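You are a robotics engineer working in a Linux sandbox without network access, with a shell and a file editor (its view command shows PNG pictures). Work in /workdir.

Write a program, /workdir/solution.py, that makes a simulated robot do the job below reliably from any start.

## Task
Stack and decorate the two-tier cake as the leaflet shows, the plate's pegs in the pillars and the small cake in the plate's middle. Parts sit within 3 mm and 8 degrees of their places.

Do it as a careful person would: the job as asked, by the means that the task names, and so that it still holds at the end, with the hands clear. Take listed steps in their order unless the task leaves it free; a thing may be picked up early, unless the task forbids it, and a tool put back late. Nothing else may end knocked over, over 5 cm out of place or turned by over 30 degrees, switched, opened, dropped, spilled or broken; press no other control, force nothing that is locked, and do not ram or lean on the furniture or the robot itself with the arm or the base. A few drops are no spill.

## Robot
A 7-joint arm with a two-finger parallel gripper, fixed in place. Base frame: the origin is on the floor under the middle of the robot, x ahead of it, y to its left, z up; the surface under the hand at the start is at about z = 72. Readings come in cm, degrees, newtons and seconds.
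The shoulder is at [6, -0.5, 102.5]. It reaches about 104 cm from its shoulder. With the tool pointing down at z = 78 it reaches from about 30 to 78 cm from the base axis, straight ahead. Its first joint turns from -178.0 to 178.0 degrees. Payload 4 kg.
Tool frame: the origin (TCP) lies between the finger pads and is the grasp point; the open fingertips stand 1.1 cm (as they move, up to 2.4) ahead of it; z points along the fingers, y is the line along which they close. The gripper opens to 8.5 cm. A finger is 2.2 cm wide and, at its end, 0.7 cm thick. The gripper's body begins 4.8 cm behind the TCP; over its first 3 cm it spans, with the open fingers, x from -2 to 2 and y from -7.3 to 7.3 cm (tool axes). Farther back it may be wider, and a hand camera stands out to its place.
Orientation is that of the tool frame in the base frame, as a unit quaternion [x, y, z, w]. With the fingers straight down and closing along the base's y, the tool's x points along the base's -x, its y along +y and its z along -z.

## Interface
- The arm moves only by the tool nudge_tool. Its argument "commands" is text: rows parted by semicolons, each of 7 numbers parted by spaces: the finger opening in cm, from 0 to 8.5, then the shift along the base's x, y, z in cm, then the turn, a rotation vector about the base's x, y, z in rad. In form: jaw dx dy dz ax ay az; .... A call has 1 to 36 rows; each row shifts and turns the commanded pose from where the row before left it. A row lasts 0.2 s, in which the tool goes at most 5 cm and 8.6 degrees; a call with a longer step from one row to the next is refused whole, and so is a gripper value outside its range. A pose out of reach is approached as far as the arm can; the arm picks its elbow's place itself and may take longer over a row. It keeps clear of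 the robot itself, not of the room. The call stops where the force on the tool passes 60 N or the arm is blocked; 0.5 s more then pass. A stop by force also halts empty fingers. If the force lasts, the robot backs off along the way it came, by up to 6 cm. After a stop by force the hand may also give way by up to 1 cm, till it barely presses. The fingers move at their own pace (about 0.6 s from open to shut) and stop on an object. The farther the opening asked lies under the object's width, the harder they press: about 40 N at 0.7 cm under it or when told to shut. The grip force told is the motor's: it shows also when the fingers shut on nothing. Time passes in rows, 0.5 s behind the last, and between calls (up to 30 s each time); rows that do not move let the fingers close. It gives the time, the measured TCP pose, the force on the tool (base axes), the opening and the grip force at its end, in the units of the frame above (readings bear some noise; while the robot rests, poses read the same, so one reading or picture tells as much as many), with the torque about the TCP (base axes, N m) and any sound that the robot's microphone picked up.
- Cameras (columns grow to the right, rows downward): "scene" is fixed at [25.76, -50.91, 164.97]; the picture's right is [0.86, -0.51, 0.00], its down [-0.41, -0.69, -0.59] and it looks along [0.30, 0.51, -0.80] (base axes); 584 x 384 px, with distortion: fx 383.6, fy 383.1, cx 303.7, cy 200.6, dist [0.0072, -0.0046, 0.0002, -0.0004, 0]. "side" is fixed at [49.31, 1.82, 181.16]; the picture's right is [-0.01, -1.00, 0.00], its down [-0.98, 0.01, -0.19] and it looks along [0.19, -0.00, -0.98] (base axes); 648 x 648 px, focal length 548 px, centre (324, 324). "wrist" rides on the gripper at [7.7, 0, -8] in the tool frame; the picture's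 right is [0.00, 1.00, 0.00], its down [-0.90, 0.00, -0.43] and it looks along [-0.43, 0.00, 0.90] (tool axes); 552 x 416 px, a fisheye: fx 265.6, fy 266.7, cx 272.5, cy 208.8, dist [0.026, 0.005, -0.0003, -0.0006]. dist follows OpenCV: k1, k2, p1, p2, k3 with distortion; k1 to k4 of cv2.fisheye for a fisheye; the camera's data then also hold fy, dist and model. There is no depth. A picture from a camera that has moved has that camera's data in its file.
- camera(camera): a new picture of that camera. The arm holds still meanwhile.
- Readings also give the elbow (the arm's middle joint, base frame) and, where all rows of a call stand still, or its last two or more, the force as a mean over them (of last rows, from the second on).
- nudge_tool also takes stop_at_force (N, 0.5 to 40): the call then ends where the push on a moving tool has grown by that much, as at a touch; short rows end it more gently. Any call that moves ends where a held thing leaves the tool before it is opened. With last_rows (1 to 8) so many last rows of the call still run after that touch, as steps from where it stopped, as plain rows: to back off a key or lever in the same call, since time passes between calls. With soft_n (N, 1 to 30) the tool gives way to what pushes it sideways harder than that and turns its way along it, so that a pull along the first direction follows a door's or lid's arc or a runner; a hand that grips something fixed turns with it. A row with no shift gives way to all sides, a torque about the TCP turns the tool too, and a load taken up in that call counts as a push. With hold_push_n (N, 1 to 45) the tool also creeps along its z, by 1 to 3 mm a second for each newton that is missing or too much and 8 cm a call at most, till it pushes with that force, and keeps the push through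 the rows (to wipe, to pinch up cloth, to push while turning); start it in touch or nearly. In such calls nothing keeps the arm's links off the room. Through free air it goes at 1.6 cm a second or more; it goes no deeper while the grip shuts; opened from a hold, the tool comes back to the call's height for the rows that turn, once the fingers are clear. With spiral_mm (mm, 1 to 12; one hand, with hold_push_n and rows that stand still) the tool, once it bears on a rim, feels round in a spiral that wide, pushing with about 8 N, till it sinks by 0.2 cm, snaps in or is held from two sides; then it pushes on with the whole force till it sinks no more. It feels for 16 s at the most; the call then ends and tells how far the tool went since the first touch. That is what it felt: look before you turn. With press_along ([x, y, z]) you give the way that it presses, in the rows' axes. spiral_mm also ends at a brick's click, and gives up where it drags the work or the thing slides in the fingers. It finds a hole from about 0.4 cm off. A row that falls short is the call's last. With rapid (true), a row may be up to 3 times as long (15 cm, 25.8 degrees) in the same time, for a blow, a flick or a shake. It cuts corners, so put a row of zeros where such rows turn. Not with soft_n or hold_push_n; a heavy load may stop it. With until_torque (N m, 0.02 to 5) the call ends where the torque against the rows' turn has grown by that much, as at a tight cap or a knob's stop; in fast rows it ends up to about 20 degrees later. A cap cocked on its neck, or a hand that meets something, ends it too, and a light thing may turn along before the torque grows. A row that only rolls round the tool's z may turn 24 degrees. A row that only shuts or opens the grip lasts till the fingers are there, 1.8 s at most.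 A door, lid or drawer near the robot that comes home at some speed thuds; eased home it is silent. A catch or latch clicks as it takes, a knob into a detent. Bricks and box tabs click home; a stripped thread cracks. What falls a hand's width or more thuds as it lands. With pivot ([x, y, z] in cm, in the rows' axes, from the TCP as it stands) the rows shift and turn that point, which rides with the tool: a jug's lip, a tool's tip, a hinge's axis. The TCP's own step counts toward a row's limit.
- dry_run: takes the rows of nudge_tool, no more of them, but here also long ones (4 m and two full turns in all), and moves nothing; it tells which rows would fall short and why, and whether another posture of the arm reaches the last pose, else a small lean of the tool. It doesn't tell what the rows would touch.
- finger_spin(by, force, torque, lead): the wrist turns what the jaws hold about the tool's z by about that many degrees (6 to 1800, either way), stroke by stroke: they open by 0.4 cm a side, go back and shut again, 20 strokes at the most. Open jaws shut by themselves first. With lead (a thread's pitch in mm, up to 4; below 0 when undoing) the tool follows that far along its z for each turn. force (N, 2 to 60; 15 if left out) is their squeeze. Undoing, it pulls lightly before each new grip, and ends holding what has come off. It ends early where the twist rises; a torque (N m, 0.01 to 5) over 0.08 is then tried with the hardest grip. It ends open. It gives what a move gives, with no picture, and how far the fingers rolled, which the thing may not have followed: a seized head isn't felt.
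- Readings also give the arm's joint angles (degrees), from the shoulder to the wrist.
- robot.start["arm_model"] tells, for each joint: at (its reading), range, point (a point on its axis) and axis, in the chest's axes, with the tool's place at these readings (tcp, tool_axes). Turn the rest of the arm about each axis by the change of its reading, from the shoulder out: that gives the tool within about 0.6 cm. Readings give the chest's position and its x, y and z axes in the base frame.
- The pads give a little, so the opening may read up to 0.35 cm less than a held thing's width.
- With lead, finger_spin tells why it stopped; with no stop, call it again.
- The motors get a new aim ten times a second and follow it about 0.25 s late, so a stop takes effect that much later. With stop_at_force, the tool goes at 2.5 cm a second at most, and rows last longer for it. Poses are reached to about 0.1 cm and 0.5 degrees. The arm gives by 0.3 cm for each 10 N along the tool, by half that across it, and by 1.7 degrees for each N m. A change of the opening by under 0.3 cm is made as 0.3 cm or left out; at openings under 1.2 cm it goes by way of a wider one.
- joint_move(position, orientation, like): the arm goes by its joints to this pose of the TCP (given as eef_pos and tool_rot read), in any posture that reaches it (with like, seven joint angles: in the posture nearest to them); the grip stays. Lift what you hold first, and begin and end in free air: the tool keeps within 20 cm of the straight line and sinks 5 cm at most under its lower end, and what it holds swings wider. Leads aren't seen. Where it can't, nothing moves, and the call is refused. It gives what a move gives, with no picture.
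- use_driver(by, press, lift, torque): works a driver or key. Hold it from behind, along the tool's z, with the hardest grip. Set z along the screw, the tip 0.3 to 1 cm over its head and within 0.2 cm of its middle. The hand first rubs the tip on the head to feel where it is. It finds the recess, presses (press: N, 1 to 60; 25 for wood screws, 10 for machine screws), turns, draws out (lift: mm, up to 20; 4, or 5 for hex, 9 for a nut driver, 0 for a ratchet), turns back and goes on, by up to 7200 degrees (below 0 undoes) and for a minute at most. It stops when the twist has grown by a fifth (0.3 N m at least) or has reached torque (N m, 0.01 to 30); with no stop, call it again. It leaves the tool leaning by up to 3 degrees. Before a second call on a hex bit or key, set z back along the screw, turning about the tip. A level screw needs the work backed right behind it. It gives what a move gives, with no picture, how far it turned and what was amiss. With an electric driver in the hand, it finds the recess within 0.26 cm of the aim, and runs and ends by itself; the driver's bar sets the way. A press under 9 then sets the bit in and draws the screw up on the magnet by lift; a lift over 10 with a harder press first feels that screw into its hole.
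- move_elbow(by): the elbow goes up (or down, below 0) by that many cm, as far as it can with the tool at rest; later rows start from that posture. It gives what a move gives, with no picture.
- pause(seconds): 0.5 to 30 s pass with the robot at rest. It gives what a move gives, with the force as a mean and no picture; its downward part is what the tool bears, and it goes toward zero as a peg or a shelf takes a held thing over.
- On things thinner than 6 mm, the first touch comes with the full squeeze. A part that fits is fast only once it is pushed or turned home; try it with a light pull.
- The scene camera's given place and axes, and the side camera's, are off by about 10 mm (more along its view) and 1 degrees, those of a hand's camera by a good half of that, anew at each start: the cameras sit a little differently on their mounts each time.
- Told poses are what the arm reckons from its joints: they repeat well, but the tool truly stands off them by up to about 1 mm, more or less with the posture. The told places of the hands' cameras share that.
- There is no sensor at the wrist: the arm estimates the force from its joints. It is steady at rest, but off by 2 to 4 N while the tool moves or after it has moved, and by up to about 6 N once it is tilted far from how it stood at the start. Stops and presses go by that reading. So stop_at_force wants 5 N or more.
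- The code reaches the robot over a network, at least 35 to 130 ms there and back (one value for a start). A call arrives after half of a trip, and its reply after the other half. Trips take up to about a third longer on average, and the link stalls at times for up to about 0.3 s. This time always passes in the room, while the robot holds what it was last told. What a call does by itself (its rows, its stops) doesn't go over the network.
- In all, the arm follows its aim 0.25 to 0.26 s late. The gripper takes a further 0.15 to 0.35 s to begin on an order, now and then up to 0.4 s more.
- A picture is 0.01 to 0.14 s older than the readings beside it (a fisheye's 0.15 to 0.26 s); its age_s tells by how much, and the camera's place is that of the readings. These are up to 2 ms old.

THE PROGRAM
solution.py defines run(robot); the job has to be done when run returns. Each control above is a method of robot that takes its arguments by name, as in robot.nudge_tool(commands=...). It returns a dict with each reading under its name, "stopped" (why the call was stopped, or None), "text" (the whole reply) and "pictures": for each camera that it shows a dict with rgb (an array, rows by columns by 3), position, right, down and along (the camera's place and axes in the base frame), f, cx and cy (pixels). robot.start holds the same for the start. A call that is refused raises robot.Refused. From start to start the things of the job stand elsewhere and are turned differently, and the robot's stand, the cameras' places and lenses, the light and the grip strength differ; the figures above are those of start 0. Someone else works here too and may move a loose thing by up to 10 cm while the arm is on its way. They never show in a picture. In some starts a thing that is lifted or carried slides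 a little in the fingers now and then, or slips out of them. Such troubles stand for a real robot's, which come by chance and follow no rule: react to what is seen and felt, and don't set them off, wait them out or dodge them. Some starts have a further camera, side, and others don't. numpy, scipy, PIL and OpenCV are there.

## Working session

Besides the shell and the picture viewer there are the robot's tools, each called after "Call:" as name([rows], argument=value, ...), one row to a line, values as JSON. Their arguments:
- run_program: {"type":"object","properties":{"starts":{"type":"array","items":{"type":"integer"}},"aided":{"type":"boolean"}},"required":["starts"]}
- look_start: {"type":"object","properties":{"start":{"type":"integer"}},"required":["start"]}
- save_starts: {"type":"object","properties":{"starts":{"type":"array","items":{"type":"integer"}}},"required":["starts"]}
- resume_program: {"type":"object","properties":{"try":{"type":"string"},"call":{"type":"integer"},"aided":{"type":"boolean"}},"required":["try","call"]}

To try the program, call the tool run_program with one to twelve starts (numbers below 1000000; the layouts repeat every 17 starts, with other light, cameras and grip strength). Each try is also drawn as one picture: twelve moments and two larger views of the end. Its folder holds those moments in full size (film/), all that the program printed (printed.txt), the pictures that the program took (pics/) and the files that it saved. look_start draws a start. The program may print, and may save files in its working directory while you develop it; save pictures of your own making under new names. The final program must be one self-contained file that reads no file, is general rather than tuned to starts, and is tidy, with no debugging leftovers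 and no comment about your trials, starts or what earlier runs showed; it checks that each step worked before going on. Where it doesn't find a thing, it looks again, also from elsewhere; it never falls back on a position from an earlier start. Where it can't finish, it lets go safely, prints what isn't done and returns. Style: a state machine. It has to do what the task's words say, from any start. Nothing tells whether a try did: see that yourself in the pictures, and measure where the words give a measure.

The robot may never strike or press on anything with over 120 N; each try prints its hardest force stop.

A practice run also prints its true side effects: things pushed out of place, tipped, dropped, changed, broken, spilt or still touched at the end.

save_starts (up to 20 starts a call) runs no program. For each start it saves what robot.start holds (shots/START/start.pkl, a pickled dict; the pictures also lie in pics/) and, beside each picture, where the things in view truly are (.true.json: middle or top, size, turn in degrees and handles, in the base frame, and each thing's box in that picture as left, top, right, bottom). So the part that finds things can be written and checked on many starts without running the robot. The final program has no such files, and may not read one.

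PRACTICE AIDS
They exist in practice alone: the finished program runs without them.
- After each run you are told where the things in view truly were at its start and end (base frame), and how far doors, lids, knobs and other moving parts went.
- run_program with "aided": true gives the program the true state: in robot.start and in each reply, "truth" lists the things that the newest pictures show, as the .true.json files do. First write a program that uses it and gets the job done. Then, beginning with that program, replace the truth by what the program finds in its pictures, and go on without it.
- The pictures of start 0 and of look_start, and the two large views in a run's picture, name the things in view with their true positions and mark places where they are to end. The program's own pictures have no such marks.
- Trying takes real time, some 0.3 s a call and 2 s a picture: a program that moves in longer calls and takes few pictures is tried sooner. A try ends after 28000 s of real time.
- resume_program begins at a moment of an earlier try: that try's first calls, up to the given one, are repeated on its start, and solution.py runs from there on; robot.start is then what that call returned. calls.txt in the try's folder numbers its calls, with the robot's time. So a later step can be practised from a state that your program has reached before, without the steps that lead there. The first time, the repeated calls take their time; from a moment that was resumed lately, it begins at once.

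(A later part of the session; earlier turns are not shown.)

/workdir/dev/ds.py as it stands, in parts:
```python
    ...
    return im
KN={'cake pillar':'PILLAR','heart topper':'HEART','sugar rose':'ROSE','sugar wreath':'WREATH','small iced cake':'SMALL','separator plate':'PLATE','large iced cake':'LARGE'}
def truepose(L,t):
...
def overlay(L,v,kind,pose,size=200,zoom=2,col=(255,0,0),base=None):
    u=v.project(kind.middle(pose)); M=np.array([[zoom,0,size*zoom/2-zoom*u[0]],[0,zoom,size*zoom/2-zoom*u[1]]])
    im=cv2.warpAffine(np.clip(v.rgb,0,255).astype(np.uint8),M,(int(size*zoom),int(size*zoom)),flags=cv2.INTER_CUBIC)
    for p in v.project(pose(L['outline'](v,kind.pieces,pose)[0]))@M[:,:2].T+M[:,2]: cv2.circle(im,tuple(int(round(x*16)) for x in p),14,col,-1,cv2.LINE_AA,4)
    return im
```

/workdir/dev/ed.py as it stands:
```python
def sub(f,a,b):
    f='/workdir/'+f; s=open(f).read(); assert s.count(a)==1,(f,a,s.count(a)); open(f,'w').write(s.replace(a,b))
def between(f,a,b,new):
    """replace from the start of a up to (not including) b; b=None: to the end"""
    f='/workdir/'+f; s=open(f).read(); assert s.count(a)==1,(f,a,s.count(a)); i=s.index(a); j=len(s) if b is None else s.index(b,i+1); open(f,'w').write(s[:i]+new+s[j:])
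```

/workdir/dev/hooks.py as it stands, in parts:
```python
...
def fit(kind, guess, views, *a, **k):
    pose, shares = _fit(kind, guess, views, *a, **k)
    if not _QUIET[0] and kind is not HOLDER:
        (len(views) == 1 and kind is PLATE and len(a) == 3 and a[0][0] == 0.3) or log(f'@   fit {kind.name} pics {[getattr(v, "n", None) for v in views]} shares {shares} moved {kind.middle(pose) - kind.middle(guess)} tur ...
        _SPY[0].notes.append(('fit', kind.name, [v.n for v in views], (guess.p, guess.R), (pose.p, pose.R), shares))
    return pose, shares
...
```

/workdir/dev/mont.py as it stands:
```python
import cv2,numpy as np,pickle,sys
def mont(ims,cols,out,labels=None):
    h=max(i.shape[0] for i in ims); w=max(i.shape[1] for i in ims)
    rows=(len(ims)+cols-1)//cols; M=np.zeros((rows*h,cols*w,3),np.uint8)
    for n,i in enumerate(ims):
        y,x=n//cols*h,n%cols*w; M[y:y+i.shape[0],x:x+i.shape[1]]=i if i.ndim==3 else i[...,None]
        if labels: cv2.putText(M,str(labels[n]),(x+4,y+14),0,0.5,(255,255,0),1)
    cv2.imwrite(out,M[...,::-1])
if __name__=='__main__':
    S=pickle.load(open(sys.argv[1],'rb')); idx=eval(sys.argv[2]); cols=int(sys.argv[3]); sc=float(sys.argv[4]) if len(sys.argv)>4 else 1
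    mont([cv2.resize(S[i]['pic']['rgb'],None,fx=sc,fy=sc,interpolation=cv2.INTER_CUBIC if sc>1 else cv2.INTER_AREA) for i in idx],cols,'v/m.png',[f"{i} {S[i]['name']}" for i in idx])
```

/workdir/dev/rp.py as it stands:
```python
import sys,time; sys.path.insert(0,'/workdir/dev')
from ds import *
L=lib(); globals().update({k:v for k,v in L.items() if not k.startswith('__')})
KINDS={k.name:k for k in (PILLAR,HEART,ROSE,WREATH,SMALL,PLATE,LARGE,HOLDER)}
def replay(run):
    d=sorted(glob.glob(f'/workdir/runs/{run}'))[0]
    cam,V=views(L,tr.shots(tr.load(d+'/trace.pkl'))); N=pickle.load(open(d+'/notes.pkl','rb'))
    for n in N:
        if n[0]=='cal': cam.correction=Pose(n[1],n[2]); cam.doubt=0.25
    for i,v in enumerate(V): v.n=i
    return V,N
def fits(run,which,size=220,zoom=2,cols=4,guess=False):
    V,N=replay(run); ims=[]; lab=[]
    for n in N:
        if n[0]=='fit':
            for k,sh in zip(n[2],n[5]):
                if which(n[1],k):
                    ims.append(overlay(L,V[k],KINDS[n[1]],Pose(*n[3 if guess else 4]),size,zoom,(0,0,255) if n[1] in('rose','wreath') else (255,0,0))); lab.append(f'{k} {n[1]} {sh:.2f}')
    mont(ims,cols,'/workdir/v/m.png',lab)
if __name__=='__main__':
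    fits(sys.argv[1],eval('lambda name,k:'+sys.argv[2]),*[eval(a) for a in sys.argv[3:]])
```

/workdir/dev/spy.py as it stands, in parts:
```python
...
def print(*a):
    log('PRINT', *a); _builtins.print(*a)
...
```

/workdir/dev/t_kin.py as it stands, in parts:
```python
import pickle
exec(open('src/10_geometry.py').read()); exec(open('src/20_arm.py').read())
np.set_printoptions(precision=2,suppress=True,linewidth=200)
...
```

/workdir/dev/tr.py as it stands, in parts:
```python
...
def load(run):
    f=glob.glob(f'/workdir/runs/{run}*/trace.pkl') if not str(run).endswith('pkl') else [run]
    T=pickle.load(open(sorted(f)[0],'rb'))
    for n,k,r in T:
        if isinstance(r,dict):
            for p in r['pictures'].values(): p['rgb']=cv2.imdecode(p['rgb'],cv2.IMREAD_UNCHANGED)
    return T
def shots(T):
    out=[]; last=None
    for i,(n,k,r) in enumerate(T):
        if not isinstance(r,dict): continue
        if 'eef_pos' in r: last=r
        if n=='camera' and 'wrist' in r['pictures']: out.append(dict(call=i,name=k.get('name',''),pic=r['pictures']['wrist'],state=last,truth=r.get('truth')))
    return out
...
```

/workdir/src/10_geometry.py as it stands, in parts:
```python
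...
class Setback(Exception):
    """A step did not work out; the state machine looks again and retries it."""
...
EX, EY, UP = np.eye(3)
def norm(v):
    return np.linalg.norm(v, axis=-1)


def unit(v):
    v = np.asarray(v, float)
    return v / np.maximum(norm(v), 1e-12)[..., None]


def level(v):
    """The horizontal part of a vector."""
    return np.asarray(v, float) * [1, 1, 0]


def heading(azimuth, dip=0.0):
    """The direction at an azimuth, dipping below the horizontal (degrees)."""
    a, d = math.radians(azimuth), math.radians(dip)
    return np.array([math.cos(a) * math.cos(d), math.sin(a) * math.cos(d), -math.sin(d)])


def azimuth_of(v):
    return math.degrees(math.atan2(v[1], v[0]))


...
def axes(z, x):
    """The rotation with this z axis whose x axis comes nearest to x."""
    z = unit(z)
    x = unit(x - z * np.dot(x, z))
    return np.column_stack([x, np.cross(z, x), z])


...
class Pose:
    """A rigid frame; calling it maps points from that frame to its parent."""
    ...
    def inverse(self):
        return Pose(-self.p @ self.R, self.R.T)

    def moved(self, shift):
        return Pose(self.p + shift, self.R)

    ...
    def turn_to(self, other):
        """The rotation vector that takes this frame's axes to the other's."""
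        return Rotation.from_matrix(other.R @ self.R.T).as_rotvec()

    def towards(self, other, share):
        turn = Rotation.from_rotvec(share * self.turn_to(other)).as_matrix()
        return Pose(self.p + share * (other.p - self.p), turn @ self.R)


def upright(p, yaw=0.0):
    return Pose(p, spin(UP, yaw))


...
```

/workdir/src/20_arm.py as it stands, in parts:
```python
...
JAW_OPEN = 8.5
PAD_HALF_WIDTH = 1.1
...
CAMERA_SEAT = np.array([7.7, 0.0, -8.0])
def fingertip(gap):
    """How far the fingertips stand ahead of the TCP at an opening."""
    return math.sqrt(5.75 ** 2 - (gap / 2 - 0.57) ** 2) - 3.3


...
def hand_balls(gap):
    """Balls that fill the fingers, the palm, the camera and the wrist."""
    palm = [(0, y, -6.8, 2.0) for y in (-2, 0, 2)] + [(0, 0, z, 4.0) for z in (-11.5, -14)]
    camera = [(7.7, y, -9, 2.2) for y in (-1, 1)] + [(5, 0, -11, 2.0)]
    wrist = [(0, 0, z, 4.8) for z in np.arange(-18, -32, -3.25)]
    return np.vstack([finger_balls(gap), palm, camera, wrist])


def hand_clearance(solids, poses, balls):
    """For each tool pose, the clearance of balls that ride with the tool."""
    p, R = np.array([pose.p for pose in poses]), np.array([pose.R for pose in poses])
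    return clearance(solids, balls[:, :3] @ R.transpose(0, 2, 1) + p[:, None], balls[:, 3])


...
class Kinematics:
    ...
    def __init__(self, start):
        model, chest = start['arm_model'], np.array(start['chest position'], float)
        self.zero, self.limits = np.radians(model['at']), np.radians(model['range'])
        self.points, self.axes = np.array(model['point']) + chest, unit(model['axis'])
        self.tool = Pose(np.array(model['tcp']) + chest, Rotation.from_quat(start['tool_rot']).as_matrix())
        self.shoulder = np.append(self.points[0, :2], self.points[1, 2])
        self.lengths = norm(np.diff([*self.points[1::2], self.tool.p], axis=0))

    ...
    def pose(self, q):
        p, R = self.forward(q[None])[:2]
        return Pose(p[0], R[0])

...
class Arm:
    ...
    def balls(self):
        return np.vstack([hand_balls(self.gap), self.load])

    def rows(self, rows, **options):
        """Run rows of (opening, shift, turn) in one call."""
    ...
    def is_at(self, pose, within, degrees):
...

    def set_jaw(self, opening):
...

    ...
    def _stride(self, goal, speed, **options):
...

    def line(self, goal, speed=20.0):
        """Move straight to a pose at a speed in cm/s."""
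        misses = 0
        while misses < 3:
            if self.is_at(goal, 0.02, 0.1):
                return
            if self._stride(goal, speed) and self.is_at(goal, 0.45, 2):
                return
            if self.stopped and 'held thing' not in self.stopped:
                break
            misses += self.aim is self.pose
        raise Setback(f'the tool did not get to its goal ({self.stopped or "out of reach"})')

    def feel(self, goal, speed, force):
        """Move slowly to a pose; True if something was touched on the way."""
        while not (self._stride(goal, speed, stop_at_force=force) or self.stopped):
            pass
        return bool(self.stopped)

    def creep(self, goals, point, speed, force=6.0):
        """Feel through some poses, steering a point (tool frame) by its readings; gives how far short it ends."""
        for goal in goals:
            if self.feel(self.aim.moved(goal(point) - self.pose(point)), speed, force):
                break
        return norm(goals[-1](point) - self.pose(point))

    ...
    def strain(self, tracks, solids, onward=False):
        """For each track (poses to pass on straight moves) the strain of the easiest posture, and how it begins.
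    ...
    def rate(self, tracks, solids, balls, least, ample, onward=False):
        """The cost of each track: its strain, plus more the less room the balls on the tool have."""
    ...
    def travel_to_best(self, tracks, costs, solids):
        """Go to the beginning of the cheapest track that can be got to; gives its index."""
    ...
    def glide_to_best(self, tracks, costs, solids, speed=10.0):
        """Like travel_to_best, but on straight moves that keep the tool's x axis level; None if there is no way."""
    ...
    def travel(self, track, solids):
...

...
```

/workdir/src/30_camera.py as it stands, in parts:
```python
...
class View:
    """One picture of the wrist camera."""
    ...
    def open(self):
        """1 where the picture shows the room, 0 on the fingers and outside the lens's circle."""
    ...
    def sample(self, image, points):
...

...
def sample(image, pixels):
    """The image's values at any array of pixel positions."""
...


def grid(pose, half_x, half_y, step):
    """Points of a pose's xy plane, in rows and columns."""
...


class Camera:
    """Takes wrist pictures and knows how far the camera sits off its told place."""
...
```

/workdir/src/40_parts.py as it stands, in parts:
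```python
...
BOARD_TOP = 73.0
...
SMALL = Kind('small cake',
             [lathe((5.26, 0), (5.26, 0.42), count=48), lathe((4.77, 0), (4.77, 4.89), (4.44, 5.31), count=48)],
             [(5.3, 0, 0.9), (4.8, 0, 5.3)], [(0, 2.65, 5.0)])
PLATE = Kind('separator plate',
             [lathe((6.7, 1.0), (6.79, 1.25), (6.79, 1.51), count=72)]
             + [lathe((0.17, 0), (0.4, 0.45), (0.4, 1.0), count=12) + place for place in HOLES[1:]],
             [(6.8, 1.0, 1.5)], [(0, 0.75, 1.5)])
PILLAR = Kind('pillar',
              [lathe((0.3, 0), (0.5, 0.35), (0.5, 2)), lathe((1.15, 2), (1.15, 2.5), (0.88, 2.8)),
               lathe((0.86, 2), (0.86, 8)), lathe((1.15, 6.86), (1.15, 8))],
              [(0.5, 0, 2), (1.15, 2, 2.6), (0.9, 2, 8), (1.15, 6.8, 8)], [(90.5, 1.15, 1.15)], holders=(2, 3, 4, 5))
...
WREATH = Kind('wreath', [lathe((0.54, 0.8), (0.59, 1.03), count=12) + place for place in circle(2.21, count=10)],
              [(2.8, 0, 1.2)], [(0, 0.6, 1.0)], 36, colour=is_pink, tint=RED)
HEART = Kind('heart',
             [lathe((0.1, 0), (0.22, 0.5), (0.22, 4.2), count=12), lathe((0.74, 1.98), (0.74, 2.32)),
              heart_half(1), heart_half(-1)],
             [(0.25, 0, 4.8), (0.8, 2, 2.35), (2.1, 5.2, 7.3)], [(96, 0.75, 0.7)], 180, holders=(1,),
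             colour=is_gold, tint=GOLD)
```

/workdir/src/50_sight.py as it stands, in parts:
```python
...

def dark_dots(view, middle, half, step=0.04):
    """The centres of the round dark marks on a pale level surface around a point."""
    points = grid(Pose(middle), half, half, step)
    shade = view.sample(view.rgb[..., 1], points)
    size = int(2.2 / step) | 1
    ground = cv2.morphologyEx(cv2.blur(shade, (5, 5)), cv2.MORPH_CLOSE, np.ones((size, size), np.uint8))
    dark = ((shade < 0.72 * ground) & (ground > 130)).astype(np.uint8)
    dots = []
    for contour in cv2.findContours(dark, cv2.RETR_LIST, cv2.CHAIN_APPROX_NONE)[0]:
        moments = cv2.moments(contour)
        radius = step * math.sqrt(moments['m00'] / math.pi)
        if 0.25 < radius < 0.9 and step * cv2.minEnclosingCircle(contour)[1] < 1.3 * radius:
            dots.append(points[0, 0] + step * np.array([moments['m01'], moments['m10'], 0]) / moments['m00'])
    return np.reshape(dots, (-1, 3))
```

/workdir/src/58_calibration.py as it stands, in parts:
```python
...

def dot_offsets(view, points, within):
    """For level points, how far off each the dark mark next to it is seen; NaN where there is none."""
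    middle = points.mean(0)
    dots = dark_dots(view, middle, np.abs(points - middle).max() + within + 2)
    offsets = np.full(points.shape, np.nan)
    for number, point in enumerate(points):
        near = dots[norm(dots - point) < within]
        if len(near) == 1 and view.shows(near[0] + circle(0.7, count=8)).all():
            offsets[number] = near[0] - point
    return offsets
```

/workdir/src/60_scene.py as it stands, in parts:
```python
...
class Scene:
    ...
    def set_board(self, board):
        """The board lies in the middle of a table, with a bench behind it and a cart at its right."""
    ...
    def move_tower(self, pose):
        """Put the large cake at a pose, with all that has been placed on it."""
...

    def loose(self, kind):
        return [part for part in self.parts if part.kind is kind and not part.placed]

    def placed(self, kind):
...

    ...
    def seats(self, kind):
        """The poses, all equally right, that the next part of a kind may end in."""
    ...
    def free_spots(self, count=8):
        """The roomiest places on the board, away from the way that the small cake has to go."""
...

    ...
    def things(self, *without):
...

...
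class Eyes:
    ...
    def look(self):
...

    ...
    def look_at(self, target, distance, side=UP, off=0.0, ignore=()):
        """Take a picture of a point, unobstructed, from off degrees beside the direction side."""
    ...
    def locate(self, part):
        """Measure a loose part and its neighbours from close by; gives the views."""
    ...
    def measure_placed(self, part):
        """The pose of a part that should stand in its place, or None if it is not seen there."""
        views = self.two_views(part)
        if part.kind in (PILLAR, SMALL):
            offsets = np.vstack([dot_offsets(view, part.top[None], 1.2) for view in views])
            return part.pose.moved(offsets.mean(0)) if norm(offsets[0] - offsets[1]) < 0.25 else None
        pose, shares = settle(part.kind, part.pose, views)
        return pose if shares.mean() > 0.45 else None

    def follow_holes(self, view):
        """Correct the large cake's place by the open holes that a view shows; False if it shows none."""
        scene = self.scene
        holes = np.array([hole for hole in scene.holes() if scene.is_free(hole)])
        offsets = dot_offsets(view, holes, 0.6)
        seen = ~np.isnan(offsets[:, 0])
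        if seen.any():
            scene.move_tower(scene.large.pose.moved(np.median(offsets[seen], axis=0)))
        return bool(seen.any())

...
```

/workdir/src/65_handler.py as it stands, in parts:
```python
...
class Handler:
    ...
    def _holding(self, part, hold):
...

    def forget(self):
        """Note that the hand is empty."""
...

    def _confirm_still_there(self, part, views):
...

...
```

```bash
cd /workdir && tail -2 runs/030_start14/calls.txt; cat dev/ds.py dev/tr.py; cat > dev/t_ring.py <<'E'
from rp import *
V,N=replay('030_start14')
T=tr.shots(tr.load('/workdir/runs/030_start14/trace.pkl'))
ims=[];lab=[]
for k in (84,87,91,106,107,122,123):
    v=V[k]; t={x['name']:x for x in T[k]['truth']}
    c=np.array(t['small iced cake']['centre']); 
    g=Pose([c[0]+.15,c[1]-.1,87.25])
    p,s=fit(SMALL,g,[v],np.array([.5,.5,.05,.1,.1,.001]))
    pc=np.array(t['separator plate']['centre']) if 'separator plate' in t else c
    q,s2=fit(PLATE,upright([pc[0]-.1,pc[1]+.1,85.72],2),[v],np.array([.5,.5,.05,.1,.1,.001]))
    print(k,'eye',v.pose.p-p.p,'small',p.p[:2]-c[:2],s,'plate',q.p[:2]-pc[:2],s2)
    ims.append(overlay(L,v,SMALL,p,300,1.15,(255,0,0))); lab.append(k)
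mont(ims,4,'/workdir/v/m.png',lab)
E
cd dev && python3 t_ring.py
```

```text
802 1191.2 s pause
803 1191.3 s camera
import sys,glob,pickle,os; sys.path.insert(0,'/workdir/dev')
import numpy as np, cv2
import tr
from mont import mont
np.set_printoptions(precision=2, suppress=True, linewidth=200)
RUNS=sorted(glob.glob('/workdir/runs/02[45]_start*'),key=lambda r:int(r.split('start')[1])%17)
def lib(extra=()):
    import types; m=types.ModuleType('sol'); sys.modules['sol']=m; ns=m.__dict__
    for f in sorted(glob.glob('/workdir/src/*.py')): exec(compile(open(f).read(),f,'exec'),ns)
    return ns
def data(i):
    f=f'/workdir/dev/cache{i}.pkl'
    if not os.path.exists(f): pickle.dump(tr.shots(tr.load(RUNS[i]+'/trace.pkl')),open(f,'wb'))
    return pickle.load(open(f,'rb'))
def views(L,S,cam=None):
    cam=cam or L['Camera'](None); out=[]
    for s in S:
        st=s['state']; v=L['View'](s['pic'],L['Pose'](st['eef_pos'],L['Rotation'].from_quat(st['tool_rot']).as_matrix()),st['finger_gap'],cam)
        v.name=s['name']; v.truth=s['truth']; v.raw=s['pic']['rgb']; out.append(v)
    return cam,out
def truth(V,name):
    return [x for x in (V.truth or []) if x['name']==name]
def calviews(L,i):
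    cam,V=views(L,data(i)); x=pickle.load(open('/workdir/dev/cal2.pkl','rb'))[i]
    cam.correction=L['Pose'](x[:3],L['Rotation'].from_rotvec(x[3:6]).as_matrix()); cam.doubt=0.25
    return cam,V
def nearest_truth(v,name):
    t=truth(v,name); a=v.tool(np.array([7.7,0,-8])); d=v.tool.R@np.array([-np.sin(.244),0,np.cos(.244)])
    return min(t,key=lambda x:np.linalg.norm(np.cross(x['centre']-a,d))) if t else None
def gridded(im,step,every=1.0):
    im=np.ascontiguousarray(np.clip(im,0,255).astype(np.uint8)); h,w=im.shape[:2]
    for k in np.arange(-20,21):
        for ax,n in((0,h),(1,w)):
            p=int(round((n-1)/2+k*every/step))
            if 0<=p<n:
                if ax==0: im[p,::4]=(255,0,0) if k==0 else (0,0,255)
                else: im[::4,p]=(255,0,0) if k==0 else (0,0,255)
    return im
KN={'cake pillar':'PILLAR','heart topper':'HEART','sugar rose':'ROSE','sugar wreath':'WREATH','small iced cake':'SMALL','separator plate':'PLATE','large iced cake':'LARGE'}
def truepose(L,t):
    R=L['spin']([0,0,1],t['yaw'])@L['spin']([1,0,0],t['tilt'])
    if t['name']=='heart topper' and t['tilt']>45: R=L['spin']([0,0,1],t['yaw'])@L['spin']([1,0,0],t['tilt'])
    return L['Pose'](np.array(t['centre'])-R[:,2]*t['size'][2]/2,R)
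def overlay(L,v,kind,pose,size=200,zoom=2,col=(255,0,0),base=None):
    u=v.project(kind.middle(pose)); M=np.array([[zoom,0,size*zoom/2-zoom*u[0]],[0,zoom,size*zoom/2-zoom*u[1]]])
    im=cv2.warpAffine(np.clip(v.rgb,0,255).astype(np.uint8),M,(int(size*zoom),int(size*zoom)),flags=cv2.INTER_CUBIC)
    for p in v.project(pose(L['outline'](v,kind.pieces,pose)[0]))@M[:,:2].T+M[:,2]: cv2.circle(im,tuple(int(round(x*16)) for x in p),14,col,-1,cv2.LINE_AA,4)
    return im
import pickle,cv2,numpy as np,glob,sys
def load(run):
    f=glob.glob(f'/workdir/runs/{run}*/trace.pkl') if not str(run).endswith('pkl') else [run]
    T=pickle.load(open(sorted(f)[0],'rb'))
    for n,k,r in T:
        if isinstance(r,dict):
            for p in r['pictures'].values(): p['rgb']=cv2.imdecode(p['rgb'],cv2.IMREAD_UNCHANGED)
    return T
def shots(T):
    out=[]; last=None
    for i,(n,k,r) in enumerate(T):
        if not isinstance(r,dict): continue
        if 'eef_pos' in r: last=r
        if n=='camera' and 'wrist' in r['pictures']: out.append(dict(call=i,name=k.get('name',''),pic=r['pictures']['wrist'],state=last,truth=r.get('truth')))
    return out
if __name__=='__main__':
    from mont import mont
    S=shots(load(sys.argv[1])); idx=[i for i in eval(sys.argv[2]) if i<len(S)]; cols=int(sys.argv[3]); sc=float(sys.argv[4]) if len(sys.argv)>4 else 1
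    mont([cv2.resize(S[i]['pic']['rgb'],None,fx=sc,fy=sc,interpolation=cv2.INTER_CUBIC if sc>1 else cv2.INTER_AREA) for i in idx],cols,'/workdir/v/m.png',[f"{i} {S[i]['name']}" for i in idx])
84 eye [ 0.25 -0.25 19.17] small [ 0.01 -0.02] [0.38] plate [-0.03  0.06] [0.77]
87 eye [ 0.16  0.12 19.  ] small [ 0.14 -0.33] [0.28] plate [0.05 0.04] [1.]
91 eye [-0.29 -0.28 19.14] small [ 0.22 -0.11] [0.28] plate [-0.04  0.05] [1.]
106 eye [ 3.92 -0.2  21.59] small [ 0.04 -0.1 ] [0.3] plate [-0.15  0.07] [0.46]
107 eye [-0.52 -9.04 19.29] small [ 0.04 -0.06] [0.39] plate [-0.01  0.05] [0.38]
122 eye [ 4.24 -0.04 23.6 ] small [-0.   -0.06] [0.25] plate [-0.05  0.06] [0.55]
123 eye [-0.53 -9.5  21.13] small [0.01 0.01] [0.36] plate [0.03 0.07] [0.34]
```

View /workdir/v/m.png

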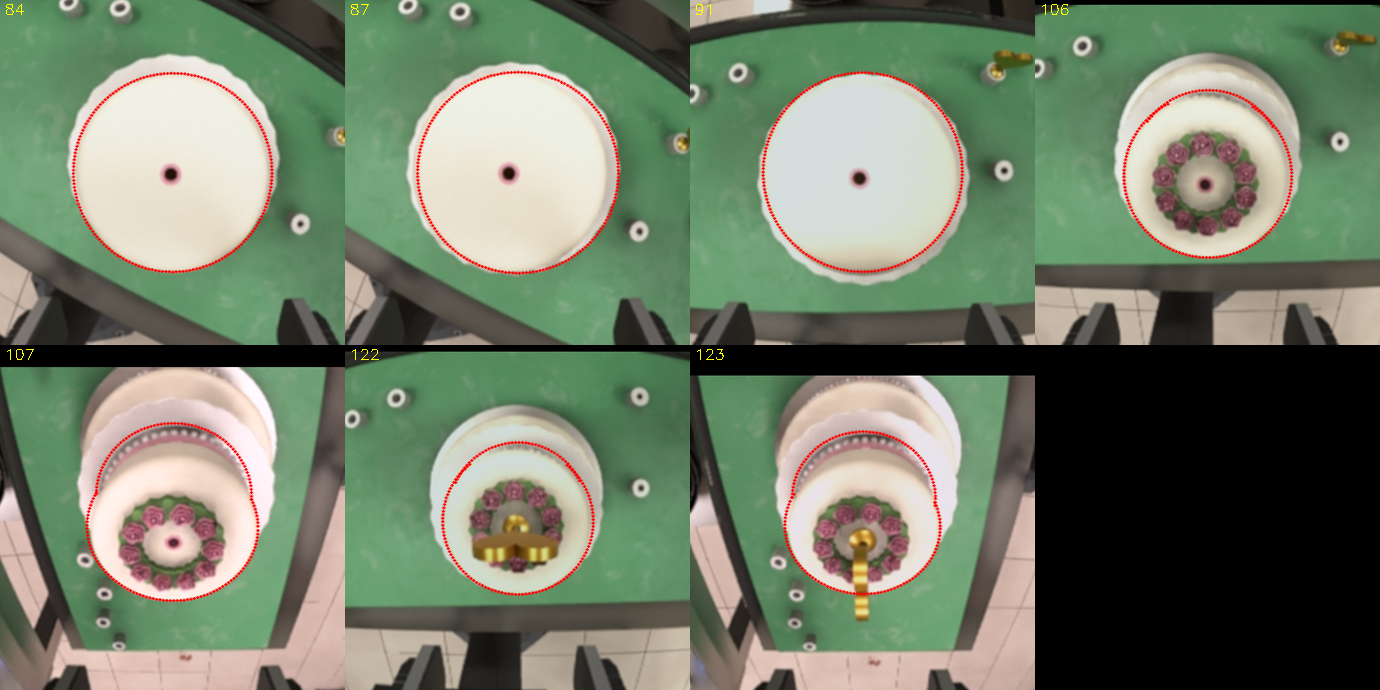

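```bash
cd /workdir && cat > /tmp/e.py <<'E'
import sys; sys.path.insert(0,'/workdir/dev')
from ed import *
# ---- arm loops
between('src/20_arm.py','    def line(self, goal','    def creep(','''    def line(self, goal, speed=20.0):
        """Move straight to a pose at a speed in cm/s."""
        for _ in range(6):
            if self.is_at(goal, 0.02, 0.1):
                return
            if self._stride(goal, speed) and self.is_at(goal, 0.3 if self.stopped else 0.6, 3):
                return
            if self.stopped and 'held thing' not in self.stopped:
                break
        raise Setback(f'the tool did not get to its goal ({self.stopped or "out of reach"})')

    def feel(self, goal, speed, force):
        """Move slowly to a pose; True if something was touched on the way."""
        for _ in range(6):
            if self._stride(goal, speed, stop_at_force=force) or self.stopped:
                break
        return bool(self.stopped)

''')
# ---- marks
between('src/50_sight.py','def dark_dots(',None,'''def round_marks(marked, points, roundness):
    """The centres of the small round patches of a mask over a grid of level points."""
    step, centres = norm(points[1, 0] - points[0, 0]), []
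    for contour in cv2.findContours(marked.astype(np.uint8), cv2.RETR_LIST, cv2.CHAIN_APPROX_NONE)[0]:
        moments = cv2.moments(contour)
        radius = step * math.sqrt(moments['m00'] / math.pi)
        if 0.25 < radius < 0.9 and step * cv2.minEnclosingCircle(contour)[1] < roundness * radius:
            centres.append(points[0, 0] + step * np.array([moments['m01'], moments['m10'], 0]) / moments['m00'])
    return np.reshape(centres, (-1, 3))


def dark_dots(view, middle, half):
    """The holes in a pale level surface around a point."""
    points = grid(Pose(middle), half, half, 0.04)
    shade = view.sample(view.rgb[..., 1], points)
    ground = cv2.morphologyEx(cv2.blur(shade, (5, 5)), cv2.MORPH_CLOSE, np.ones((55, 55), np.uint8))
    return round_marks((shade < 0.72 * ground) & (ground > 130), points, 1.3)


def pink_rings(view, middle, half):
    """The pink rims of holes in a level surface around a point."""
    points = grid(Pose(middle), half, half, 0.04)
    red, green, _ = cv2.split(view.sample(view.rgb, points))
    redness = (red - green) / (red + green + 30)
    return round_marks(redness > np.percentile(redness, 30) + 0.09, points, 1.6)
''')
sub('src/58_calibration.py','''def dot_offsets(view, points, within):
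    """For level points, how far off each the dark mark next to it is seen; NaN where there is none."""
    middle = points.mean(0)
    dots = dark_dots(view,''','''def dot_offsets(view, points, within, marks=dark_dots):
    """For level points, how far off each the mark next to it is seen; NaN where there is none."""
    middle = points.mean(0)
    dots = marks(view,''')
E
python3 /tmp/e.py; cat > dev/t_ring.py <<'E'
from rp import *
import json
V,N=replay('030_start14')
T=tr.shots(tr.load('/workdir/runs/030_start14/trace.pkl'))
for k in list(range(65,92))+[106,107]:
    v=V[k]; t={x['name']:x for x in T[k]['truth']}
    c=np.array(t['small iced cake']['centre'])+[0,0,2.68]
    print(k,(v.pose.p-c).round(1),dot_offsets(v,c[None],3,pink_rings)[0,:2],dot_offsets(v,c[None],3)[0,:2],dot_offsets(v,c[None]-[0,0,.1],3,pink_rings)[0,:2])
cam=Camera(None); cam.doubt=0.25
for n in (518,521,525,529,532,535,537,587,590,594,598,602,605,608,611):
    p=json.load(open(f'/workdir/runs/030_start4/pics/{n}_wrist.json')); p['rgb']=cv2.imread(f'/workdir/runs/030_start4/pics/{n}_wrist.png')[...,::-1]
    R=np.column_stack([p[k] for k in ('right','down','along')]); Rt=R@np.array([[0,1,0],[-.9,0,-.43],[-.43,0,.9]]); Rt=axes(Rt[:,2],Rt[:,0])
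    tool=Pose(p['position']-Rt@CAMERA_SEAT,Rt); v=View(p,tool,8.5,cam)
    c=tool.p+tool.x*1.5; c[2]=78.3
    o=dot_offsets(v,c[None],3,pink_rings)[0]; print(n,tool.p,(o+c-tool.p)@tool.R,dot_offsets(v,c[None],3)[0,:2]-o[:2])
E
cd dev && python3 t_ring.py
```

```text
65 [-0.4 -4.7 16.1] [-0.03  0.02] [-0.02  0.03] [-0.02  0.05]
66 [-10.8   0.4  13.3] [ 0.07 -0.03] [ 0.08 -0.02] [ 0.15 -0.03]
67 [ 2.1  1.9 13.2] [-0.01 -0.03] [-0.   -0.02] [-0.03 -0.04]
68 [3.5 3.6 6.1] [-0.16 -0.07] [-0.16 -0.07] [-0.21 -0.13]
69 [3.5 3.6 6.1] [-0.15 -0.04] [-0.15 -0.04] [-0.21 -0.1 ]
70 [3.7 3.7 6. ] [-0.18 -0.08] [-0.17 -0.07] [-0.24 -0.14]
71 [3.8 3.9 5.9] [-0.2  -0.03] [-0.19 -0.02] [-0.26 -0.1 ]
72 [4.1 4.4 5.9] [-0.28  0.02] [-0.28  0.03] [-0.36 -0.05]
73 [4.4 4.8 5.9] [-0.26 -0.  ] [-0.28 -0.02] [-0.35 -0.08]
74 [5.2 5.6 6. ] [-0.14  0.06] [nan nan] [-0.23 -0.03]
75 [5.2 5.7 5.9] [-0.09  0.08] [-0.09  0.07] [-0.18 -0.02]
76 [5.2 5.8 6.2] [-0.18  0.05] [-0.2   0.04] [-0.27 -0.04]
77 [5.6 5.3 6.2] [-0.16  0.03] [-0.16  0.03] [-0.25 -0.05]
78 [5.7 5.3 6.2] [-0.15  0.02] [-0.16  0.02] [-0.25 -0.06]
79 [5.5 5.2 6. ] [-0.14  0.04] [-0.14  0.03] [-0.24 -0.04]
80 [5.1 4.7 6.1] [-0.19 -0.07] [-0.2  -0.07] [-0.28 -0.14]
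81 [4.7 4.3 6. ] [-0.13 -0.06] [-0.13 -0.06] [-0.21 -0.13]
82 [4.4 4.1 6. ] [-0.13 -0.01] [-0.13 -0.01] [-0.2  -0.08]
83 [2.9 2.6 6. ] [-0.1  -0.06] [-0.1  -0.06] [-0.15 -0.11]
84 [ 0.3 -0.3 13.9] [-0.06 -0.01] [-0.06 -0.02] [-0.06 -0.01]
85 [4.3 2.4 6.2] [-0.14  0.01] [-0.14  0.01] [-0.21 -0.03]
86 [4.3 2.4 6.2] [-0.14 -0.03] [-0.14 -0.02] [-0.21 -0.07]
87 [ 0.3 -0.2 13.8] [-0.07  0.04] [-0.07  0.03] [-0.07  0.04]
88 [ 4.8 -0.1  6.2] [-0.13  0.03] [-0.14 -0.  ] [-0.22  0.03]
89 [ 4.8 -0.1  6.2] [-0.18  0.03] [-0.19 -0.01] [-0.26  0.02]
90 [ 4.8 -0.1  6.2] [-0.18  0.  ] [-0.18 -0.03] [-0.25  0.01]
91 [-0.1 -0.4 13.9] [-0.07  0.01] [-0.06  0.02] [-0.07  0.02]
106 [ 4.  -0.3 16.4] [nan nan] [-0.1   0.01] [nan nan]
107 [-0.5 -9.1 14. ] [nan nan] [-0.04  0.08] [nan nan]
518 [ 55.52 -20.91  76.63] [ 2.73  0.3  -1.65] [-0.  0.]
521 [ 55.91 -20.36  76.65] [ 2.74  0.29 -1.64] [ 0. -0.]
525 [ 56.27 -20.08  76.58] [ 2.5   0.36 -1.72] [0. 0.]
529 [ 57.07 -19.1   76.64] [ 1.79  0.46 -1.64] [0.01 0.  ]
532 [ 57.52 -18.71  76.69] [ 1.23  0.42 -1.6 ] [0.01 0.  ]
535 [ 58.08 -17.78  76.59] [-0.25  0.28 -1.71] [-0.02 -0.  ]
537 [ 58.08 -17.61  76.55] [-0.48  0.26 -1.76] [-0.01 -0.01]
587 [63.96 28.31 76.6 ] [ 2.78  0.3  -1.7 ] [ 0. -0.]
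590 [64.3  28.59 76.53] [ 2.56  0.37 -1.77] [0.01 0.  ]
594 [64.82 28.94 76.54] [ 2.36  0.43 -1.78] [0.01 0.  ]
598 [65.36 29.28 76.5 ] [ 2.25  0.47 -1.82] [0. 0.]
602 [66.24 30.14 76.64] [ 2.07  0.55 -1.66] [-0.  0.]
605 [66.71 30.59 76.65] [ 1.93  0.56 -1.65] [-0.   -0.01]
608 [67.28 30.9  76.62] [ 1.92  0.58 -1.68] [-0.  0.]
611 [67.89 31.73 76.54] [ 1.53  0.22 -1.75] [-0.02 -0.02]
```

```bash
cd /workdir && cat > src/78_fork.py <<'E'


class CakeFork(Handler):
    """Handles the small cake, which is soft and a little wider than the open jaws.

    The open fingers, pointing down, push it like a fork and slide up to its widest place when a holder stops it.
    Where they stick, they squeeze it lightly and move on while it recovers.
    """
    HEIGHT = 3.6                            # of the TCP over the cake's foot
    CLEAR, TOUCH, DEEP = 5.0, 3.15, 0.5     # from the TCP to the cake's axis
    STOP = 6.5                              # from a holder to the axis of the cake that touches it
    SQUEEZE = (8.2, 7.9)
    PUSH_GAP, PUSH_REACH = 3.0, 5.55        # the opening for a small push, and from the TCP to the cake's axis then
    shifts_board = True

    def _tool(self, foot, azimuth, behind):
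        return Pose(foot + self.HEIGHT * UP - behind * heading(azimuth), axes(-UP, heading(azimuth)))

    def _see(self, part):
        """Follow the cake by the hole in its top; gives how far ahead of the TCP its axis is."""
        offset = hole_offset(self.eyes.look(), part.pose, 3.0)
        if offset is None:
            raise Setback('the small cake is not seen between the fingers')
        part.pose = part.pose.moved(offset)
        return (part.pose.p - self.arm.pose.p) @ self.arm.pose.x

    def _lane(self, part):
        """The best way to push the cake to a holder: the tool's track and the loose parts on it."""
        scene, lanes = self.scene, []
        foot = level(part.pose.p) + BOARD_TOP * UP
        others = [other for other in scene.parts if not other.placed and other is not part]
        for holder in scene.holders:
            azimuth = azimuth_of(holder.pose.p - foot)
            stop = holder.pose.p - self.STOP * heading(azimuth)
            start, end = self._tool(foot, azimuth, self.CLEAR), self._tool(stop, azimuth, self.DEEP)
            track = [start.moved(7 * UP), start, start.towards(end, 0.5), end.moved(1.5 * end.x), end.moved(8 * UP)]
            swept = [start.towards(end, share) for share in np.linspace(0, 1, 16)]
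            cakes = [Pose(point) for point in np.linspace(foot, stop, 16)]

            def room(solids):
                return min(hand_clearance(solids, swept, hand_balls(JAW_OPEN)).min(),
                           hand_clearance(solids, cakes[1:], SMALL.balls(Pose())).min())

            blockers = [other for other in others if room(other.kind.solids(other.pose)) < 0.4]
            if room(scene.things(part, holder, *others)) > 0:
                lever = abs(np.cross(stop - scene.large.pose.p, end.x)[2])      # with which the push turns the board
                cost = self.arm.strain([track], scene.room())[0][0] + (norm(stop - foot) + lever) / 15
                lanes += [(cost + 3 * len(blockers), track, blockers)] * bool(np.isfinite(cost))
        if not lanes:
            raise Setback('the small cake cannot be pushed to a holder')
        return min(lanes, key=lambda lane: lane[0])[1:]

    def blockers(self, part):
        return self._lane(part)[1]

    def _stroke(self, shift):
        """Squeeze the cake, then open the fingers and move them at once."""
        for opening in (*self.SQUEEZE, 7.6):
            self.arm.set_jaw(opening)
        self.arm.rows([(JAW_OPEN, shift, np.zeros(3))])

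    def take(self, part, to_place):
        arm, scene = self.arm, self.scene
        views = self.eyes.locate(part)
        track, blockers = self._lane(part)
        if blockers:
            raise Setback('something lies in the way of the small cake')
        arm.set_jaw(JAW_OPEN)
        arm.travel(track, scene.solids())
        self._confirm_still_there(part, views)
        _, start, _, _, over = self._lane(part)[0]
        way, stop = over.x, level(over(self.DEEP * EX)) + BOARD_TOP * UP
        arm.line(start, 8)
        arm.line(self._tool(stop, azimuth_of(way), self.TOUCH), 3)
        part.pose = Pose(stop)
        self._get_round(part, stop, way)
        for opening in self.SQUEEZE:
            arm.set_jaw(opening)
        scene.move_board(way * max((part.pose.p - stop) @ way, 0))
        self.resting, arm.way_out = False, arm.pose.moved(6 * UP)
        arm.line(arm.pose.moved(3 * UP), 2.5)
        arm.line(arm.way_out, 6)

    def _get_round(self, part, stop, way):
        """Work the fingers up to the middle of the cake that stands against a holder."""
        arm = self.arm
        ahead = self._see(part)
        self._holding(part, arm.pose.inverse() * part.pose)
        self.resting, arm.way_out = True, None
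        for _ in range(14):
            slid = (part.pose.p - stop) @ way
            if ahead < self.DEEP + 0.15 or slid > 2:
                break
            step = min(0.7, ahead - self.DEEP + 0.1) * way + (part.pose.p - arm.pose.p) @ arm.pose.y * arm.pose.y / 2
            if slid > 0.4:
                self._stroke(step)
            else:
                arm.line(arm.aim.moved(step), 1.3)
            ahead = self._see(part)
        arm.line(arm.aim.moved(-0.5 * way), 1.3)
        if self._see(part) > self.DEEP + 0.6:
            raise Setback('the fingers do not get round the small cake')
        self._holding(part, arm.pose.inverse() * part.pose)

    def holds(self):
        return self.resting or hole_offset(self.eyes.look(), self.arm.pose * self.hold, 2.5) is not None

    def measure(self):
        part = self.scene.held
        part.pose = self.arm.pose * self.hold
        self._see(part)
        self._holding(part, self.arm.pose.inverse() * part.pose)

    def _set_down(self, feet):
        """Carry the cake to the easiest of some places and lower it there; False if none can be reached."""
        arm, scene, part = self.arm, self.scene, self.scene.held
        tools = [Pose(foot - R @ self.hold.p, R) for foot in feet
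                 for R in (axes(-UP, heading(azimuth)) for azimuth in range(0, 360, 15))]
        tracks = [[tool.moved(3 * UP), tool, tool.moved(-6 * tool.x)] for tool in tools]
        costs = arm.rate(tracks, scene.solids(part), hand_balls(JAW_OPEN), 0.5, 1.5)
        index = arm.glide_to_best(tracks, costs + [norm(arm.pose.turn_to(tool)) for tool in tools], scene.solids())
        if index is None:
            return False
        foot = tools[index](self.hold.p)
        self.measure()
        arm.line(Pose(foot - tools[index].R @ self.hold.p - 0.1 * UP, tools[index].R), 1.5)
        part.pose, self.resting, arm.way_out = Pose(foot), True, None
        return True

    def put(self):
        self.scene.held.placed = self._set_down([self.scene.seats(SMALL)[0].p])
        return self.scene.held.placed

    def park(self):
        if not self._set_down(self.scene.free_spots(4)):
            raise Setback('the small cake cannot be set down')

    def let_go(self):
        arm, part = self.arm, self.scene.held
        home = self.scene.seats(SMALL)[0].p if part.placed else part.pose.p - 1.5 * arm.pose.x
        way = unit(level(arm.pose.x))
        arm.set_jaw(JAW_OPEN)
        ahead = self._see(part)
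        for _ in range(10):
            if ahead > self.TOUCH:
                break
            arm.line(arm.aim.moved(np.clip((home - part.pose.p) @ way + 0.5, 0, 3) * way), 1.5)
            self._stroke(-3 * way)
            ahead = self._see(part)
        else:
            raise Setback('the fingers do not come off the small cake')
        self.forget()
        arm.way_out = arm.aim.moved(min(ahead - self.CLEAR, 0) * way + 4 * UP)
        arm.line(arm.way_out.moved(-4 * UP), 3)
        arm.line(arm.way_out, 8)

    def check(self, part):
        """Push the cake, with all that is on it, till it stands in the middle of the plate."""
        miss, further = self.eyes.measure_top_tier(), 0.0
        for _ in range(6):
            if norm(miss) < (0.16 if self.scene.placed(HEART) else 0.09):
                return
            way = unit(miss)
            self._push(part.pose.p + miss + further * way, azimuth_of(way))
            miss = self.eyes.measure_top_tier()
            further = np.clip(further + miss @ way, -0.2, 0.3)
        if norm(miss) > 0.2:
            raise Setback('the small cake is not in the middle of the plate')

    def _push(self, goal, azimuth):
        """Push the cake to a place with the sides of the fingertips."""
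        arm, solids, way = self.arm, self.scene.solids(), heading(azimuth)
        cake = self.scene.placed(SMALL)[0]
        back = (norm(goal - cake.pose.p) + 1) * way
        tip = goal + 2.2 * UP - (self.PUSH_REACH - PAD_HALF_WIDTH) * way
        tools = [Pose(tip - R @ [side * PAD_HALF_WIDTH, 0, fingertip(self.PUSH_GAP)], R) for side in (1, -1)
                 for R in (axes(heading(azimuth, dip), side * way) for dip in (85, 70))]
        tracks = [[tool.moved(5 * UP - 2 * way - back), tool.moved(-back), tool] for tool in tools]
        arm.set_jaw(self.PUSH_GAP)
        costs = arm.rate(tracks, self.scene.solids(cake), hand_balls(self.PUSH_GAP), 0.5, 1.5)
        over, start, end = tracks[arm.travel_to_best(tracks, costs, solids)]
        arm.line(start, 6)
        arm.creep([end.moved(-0.4 * way), end], (0, 0, fingertip(self.PUSH_GAP)), 1, 12)
        arm.line(start, 3)
        arm.line(over, 8)
        self.scene.move_top_tier(goal - cake.pose.p)
E
cat > /tmp/e.py <<'E'
import sys; sys.path.insert(0,'/workdir/dev')
from ed import *
open('/workdir/src/58_calibration.py','a').write('''

def hole_offset(view, cake, within):
    """How far off a pose the small cake is seen, by the hole in its top; None if that is not seen."""
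    offset = dot_offsets(view, cake([(SMALL.height + 0.1) * UP]), within, pink_rings)[0]
    return None if np.isnan(offset[0]) else offset
''')
sub('src/60_scene.py','''    def loose(self, kind):''','''    def move_top_tier(self, shift):
        for part in self.parts:
            if part.placed and part.kind in (SMALL, WREATH, HEART):
                part.pose = part.pose.moved(shift)

    def move_board(self, shift):
        """Shift the board with all that is on it."""
        self.set_board(self.board.moved(shift))
        for part in self.parts:
            if part is not self.held:
                part.pose = part.pose.moved(shift)

    def loose(self, kind):''')
sub('src/60_scene.py','''        if part.kind in (PILLAR, SMALL):
''','''        if part.kind is PILLAR:
''')
sub('src/60_scene.py','''    def follow_holes(self''','''    def measure_top_tier(self):
        """Look straight down on the small cake; gives the shift that takes it to the middle of the plate."""
        scene = self.scene
        cake, plate = scene.placed(SMALL)[0], scene.placed(PLATE)[0]
        view = self.look_at(cake.top, 14, ignore=scene.parts)
        sliding = np.array([0.6, 0.6, 0.05, 0.1, 0.1, 0.001])
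        pose, shares = fit(PLATE, plate.pose, [view], sliding, reaches=(18, 12, 8, 5, 3, 2.5))
        if shares[0] < 0.5:
            raise Setback('the rim of the plate is not seen')
        scene.move_tower(scene.large.pose.moved(level(pose.p - plate.pose.p)))
        shift = hole_offset(view, cake.pose, 1.0 if scene.placed(WREATH) else 3.0)
        if scene.placed(HEART):
            wreath = scene.placed(WREATH)[0]
            pose, shares = fit(WREATH, wreath.pose, [view], sliding + [0, 0, 0, 0, 0, 10])
            shift = level(pose.p - wreath.pose.p) if shares[0] > 0.5 else None
        if shift is None:
            raise Setback('the small cake is not seen on the plate')
        scene.move_top_tier(shift)
        return level(plate.pose.p - cake.pose.p)

    def follow_holes(self''')
E
python3 /tmp/e.py
```

```text
(no output)
```

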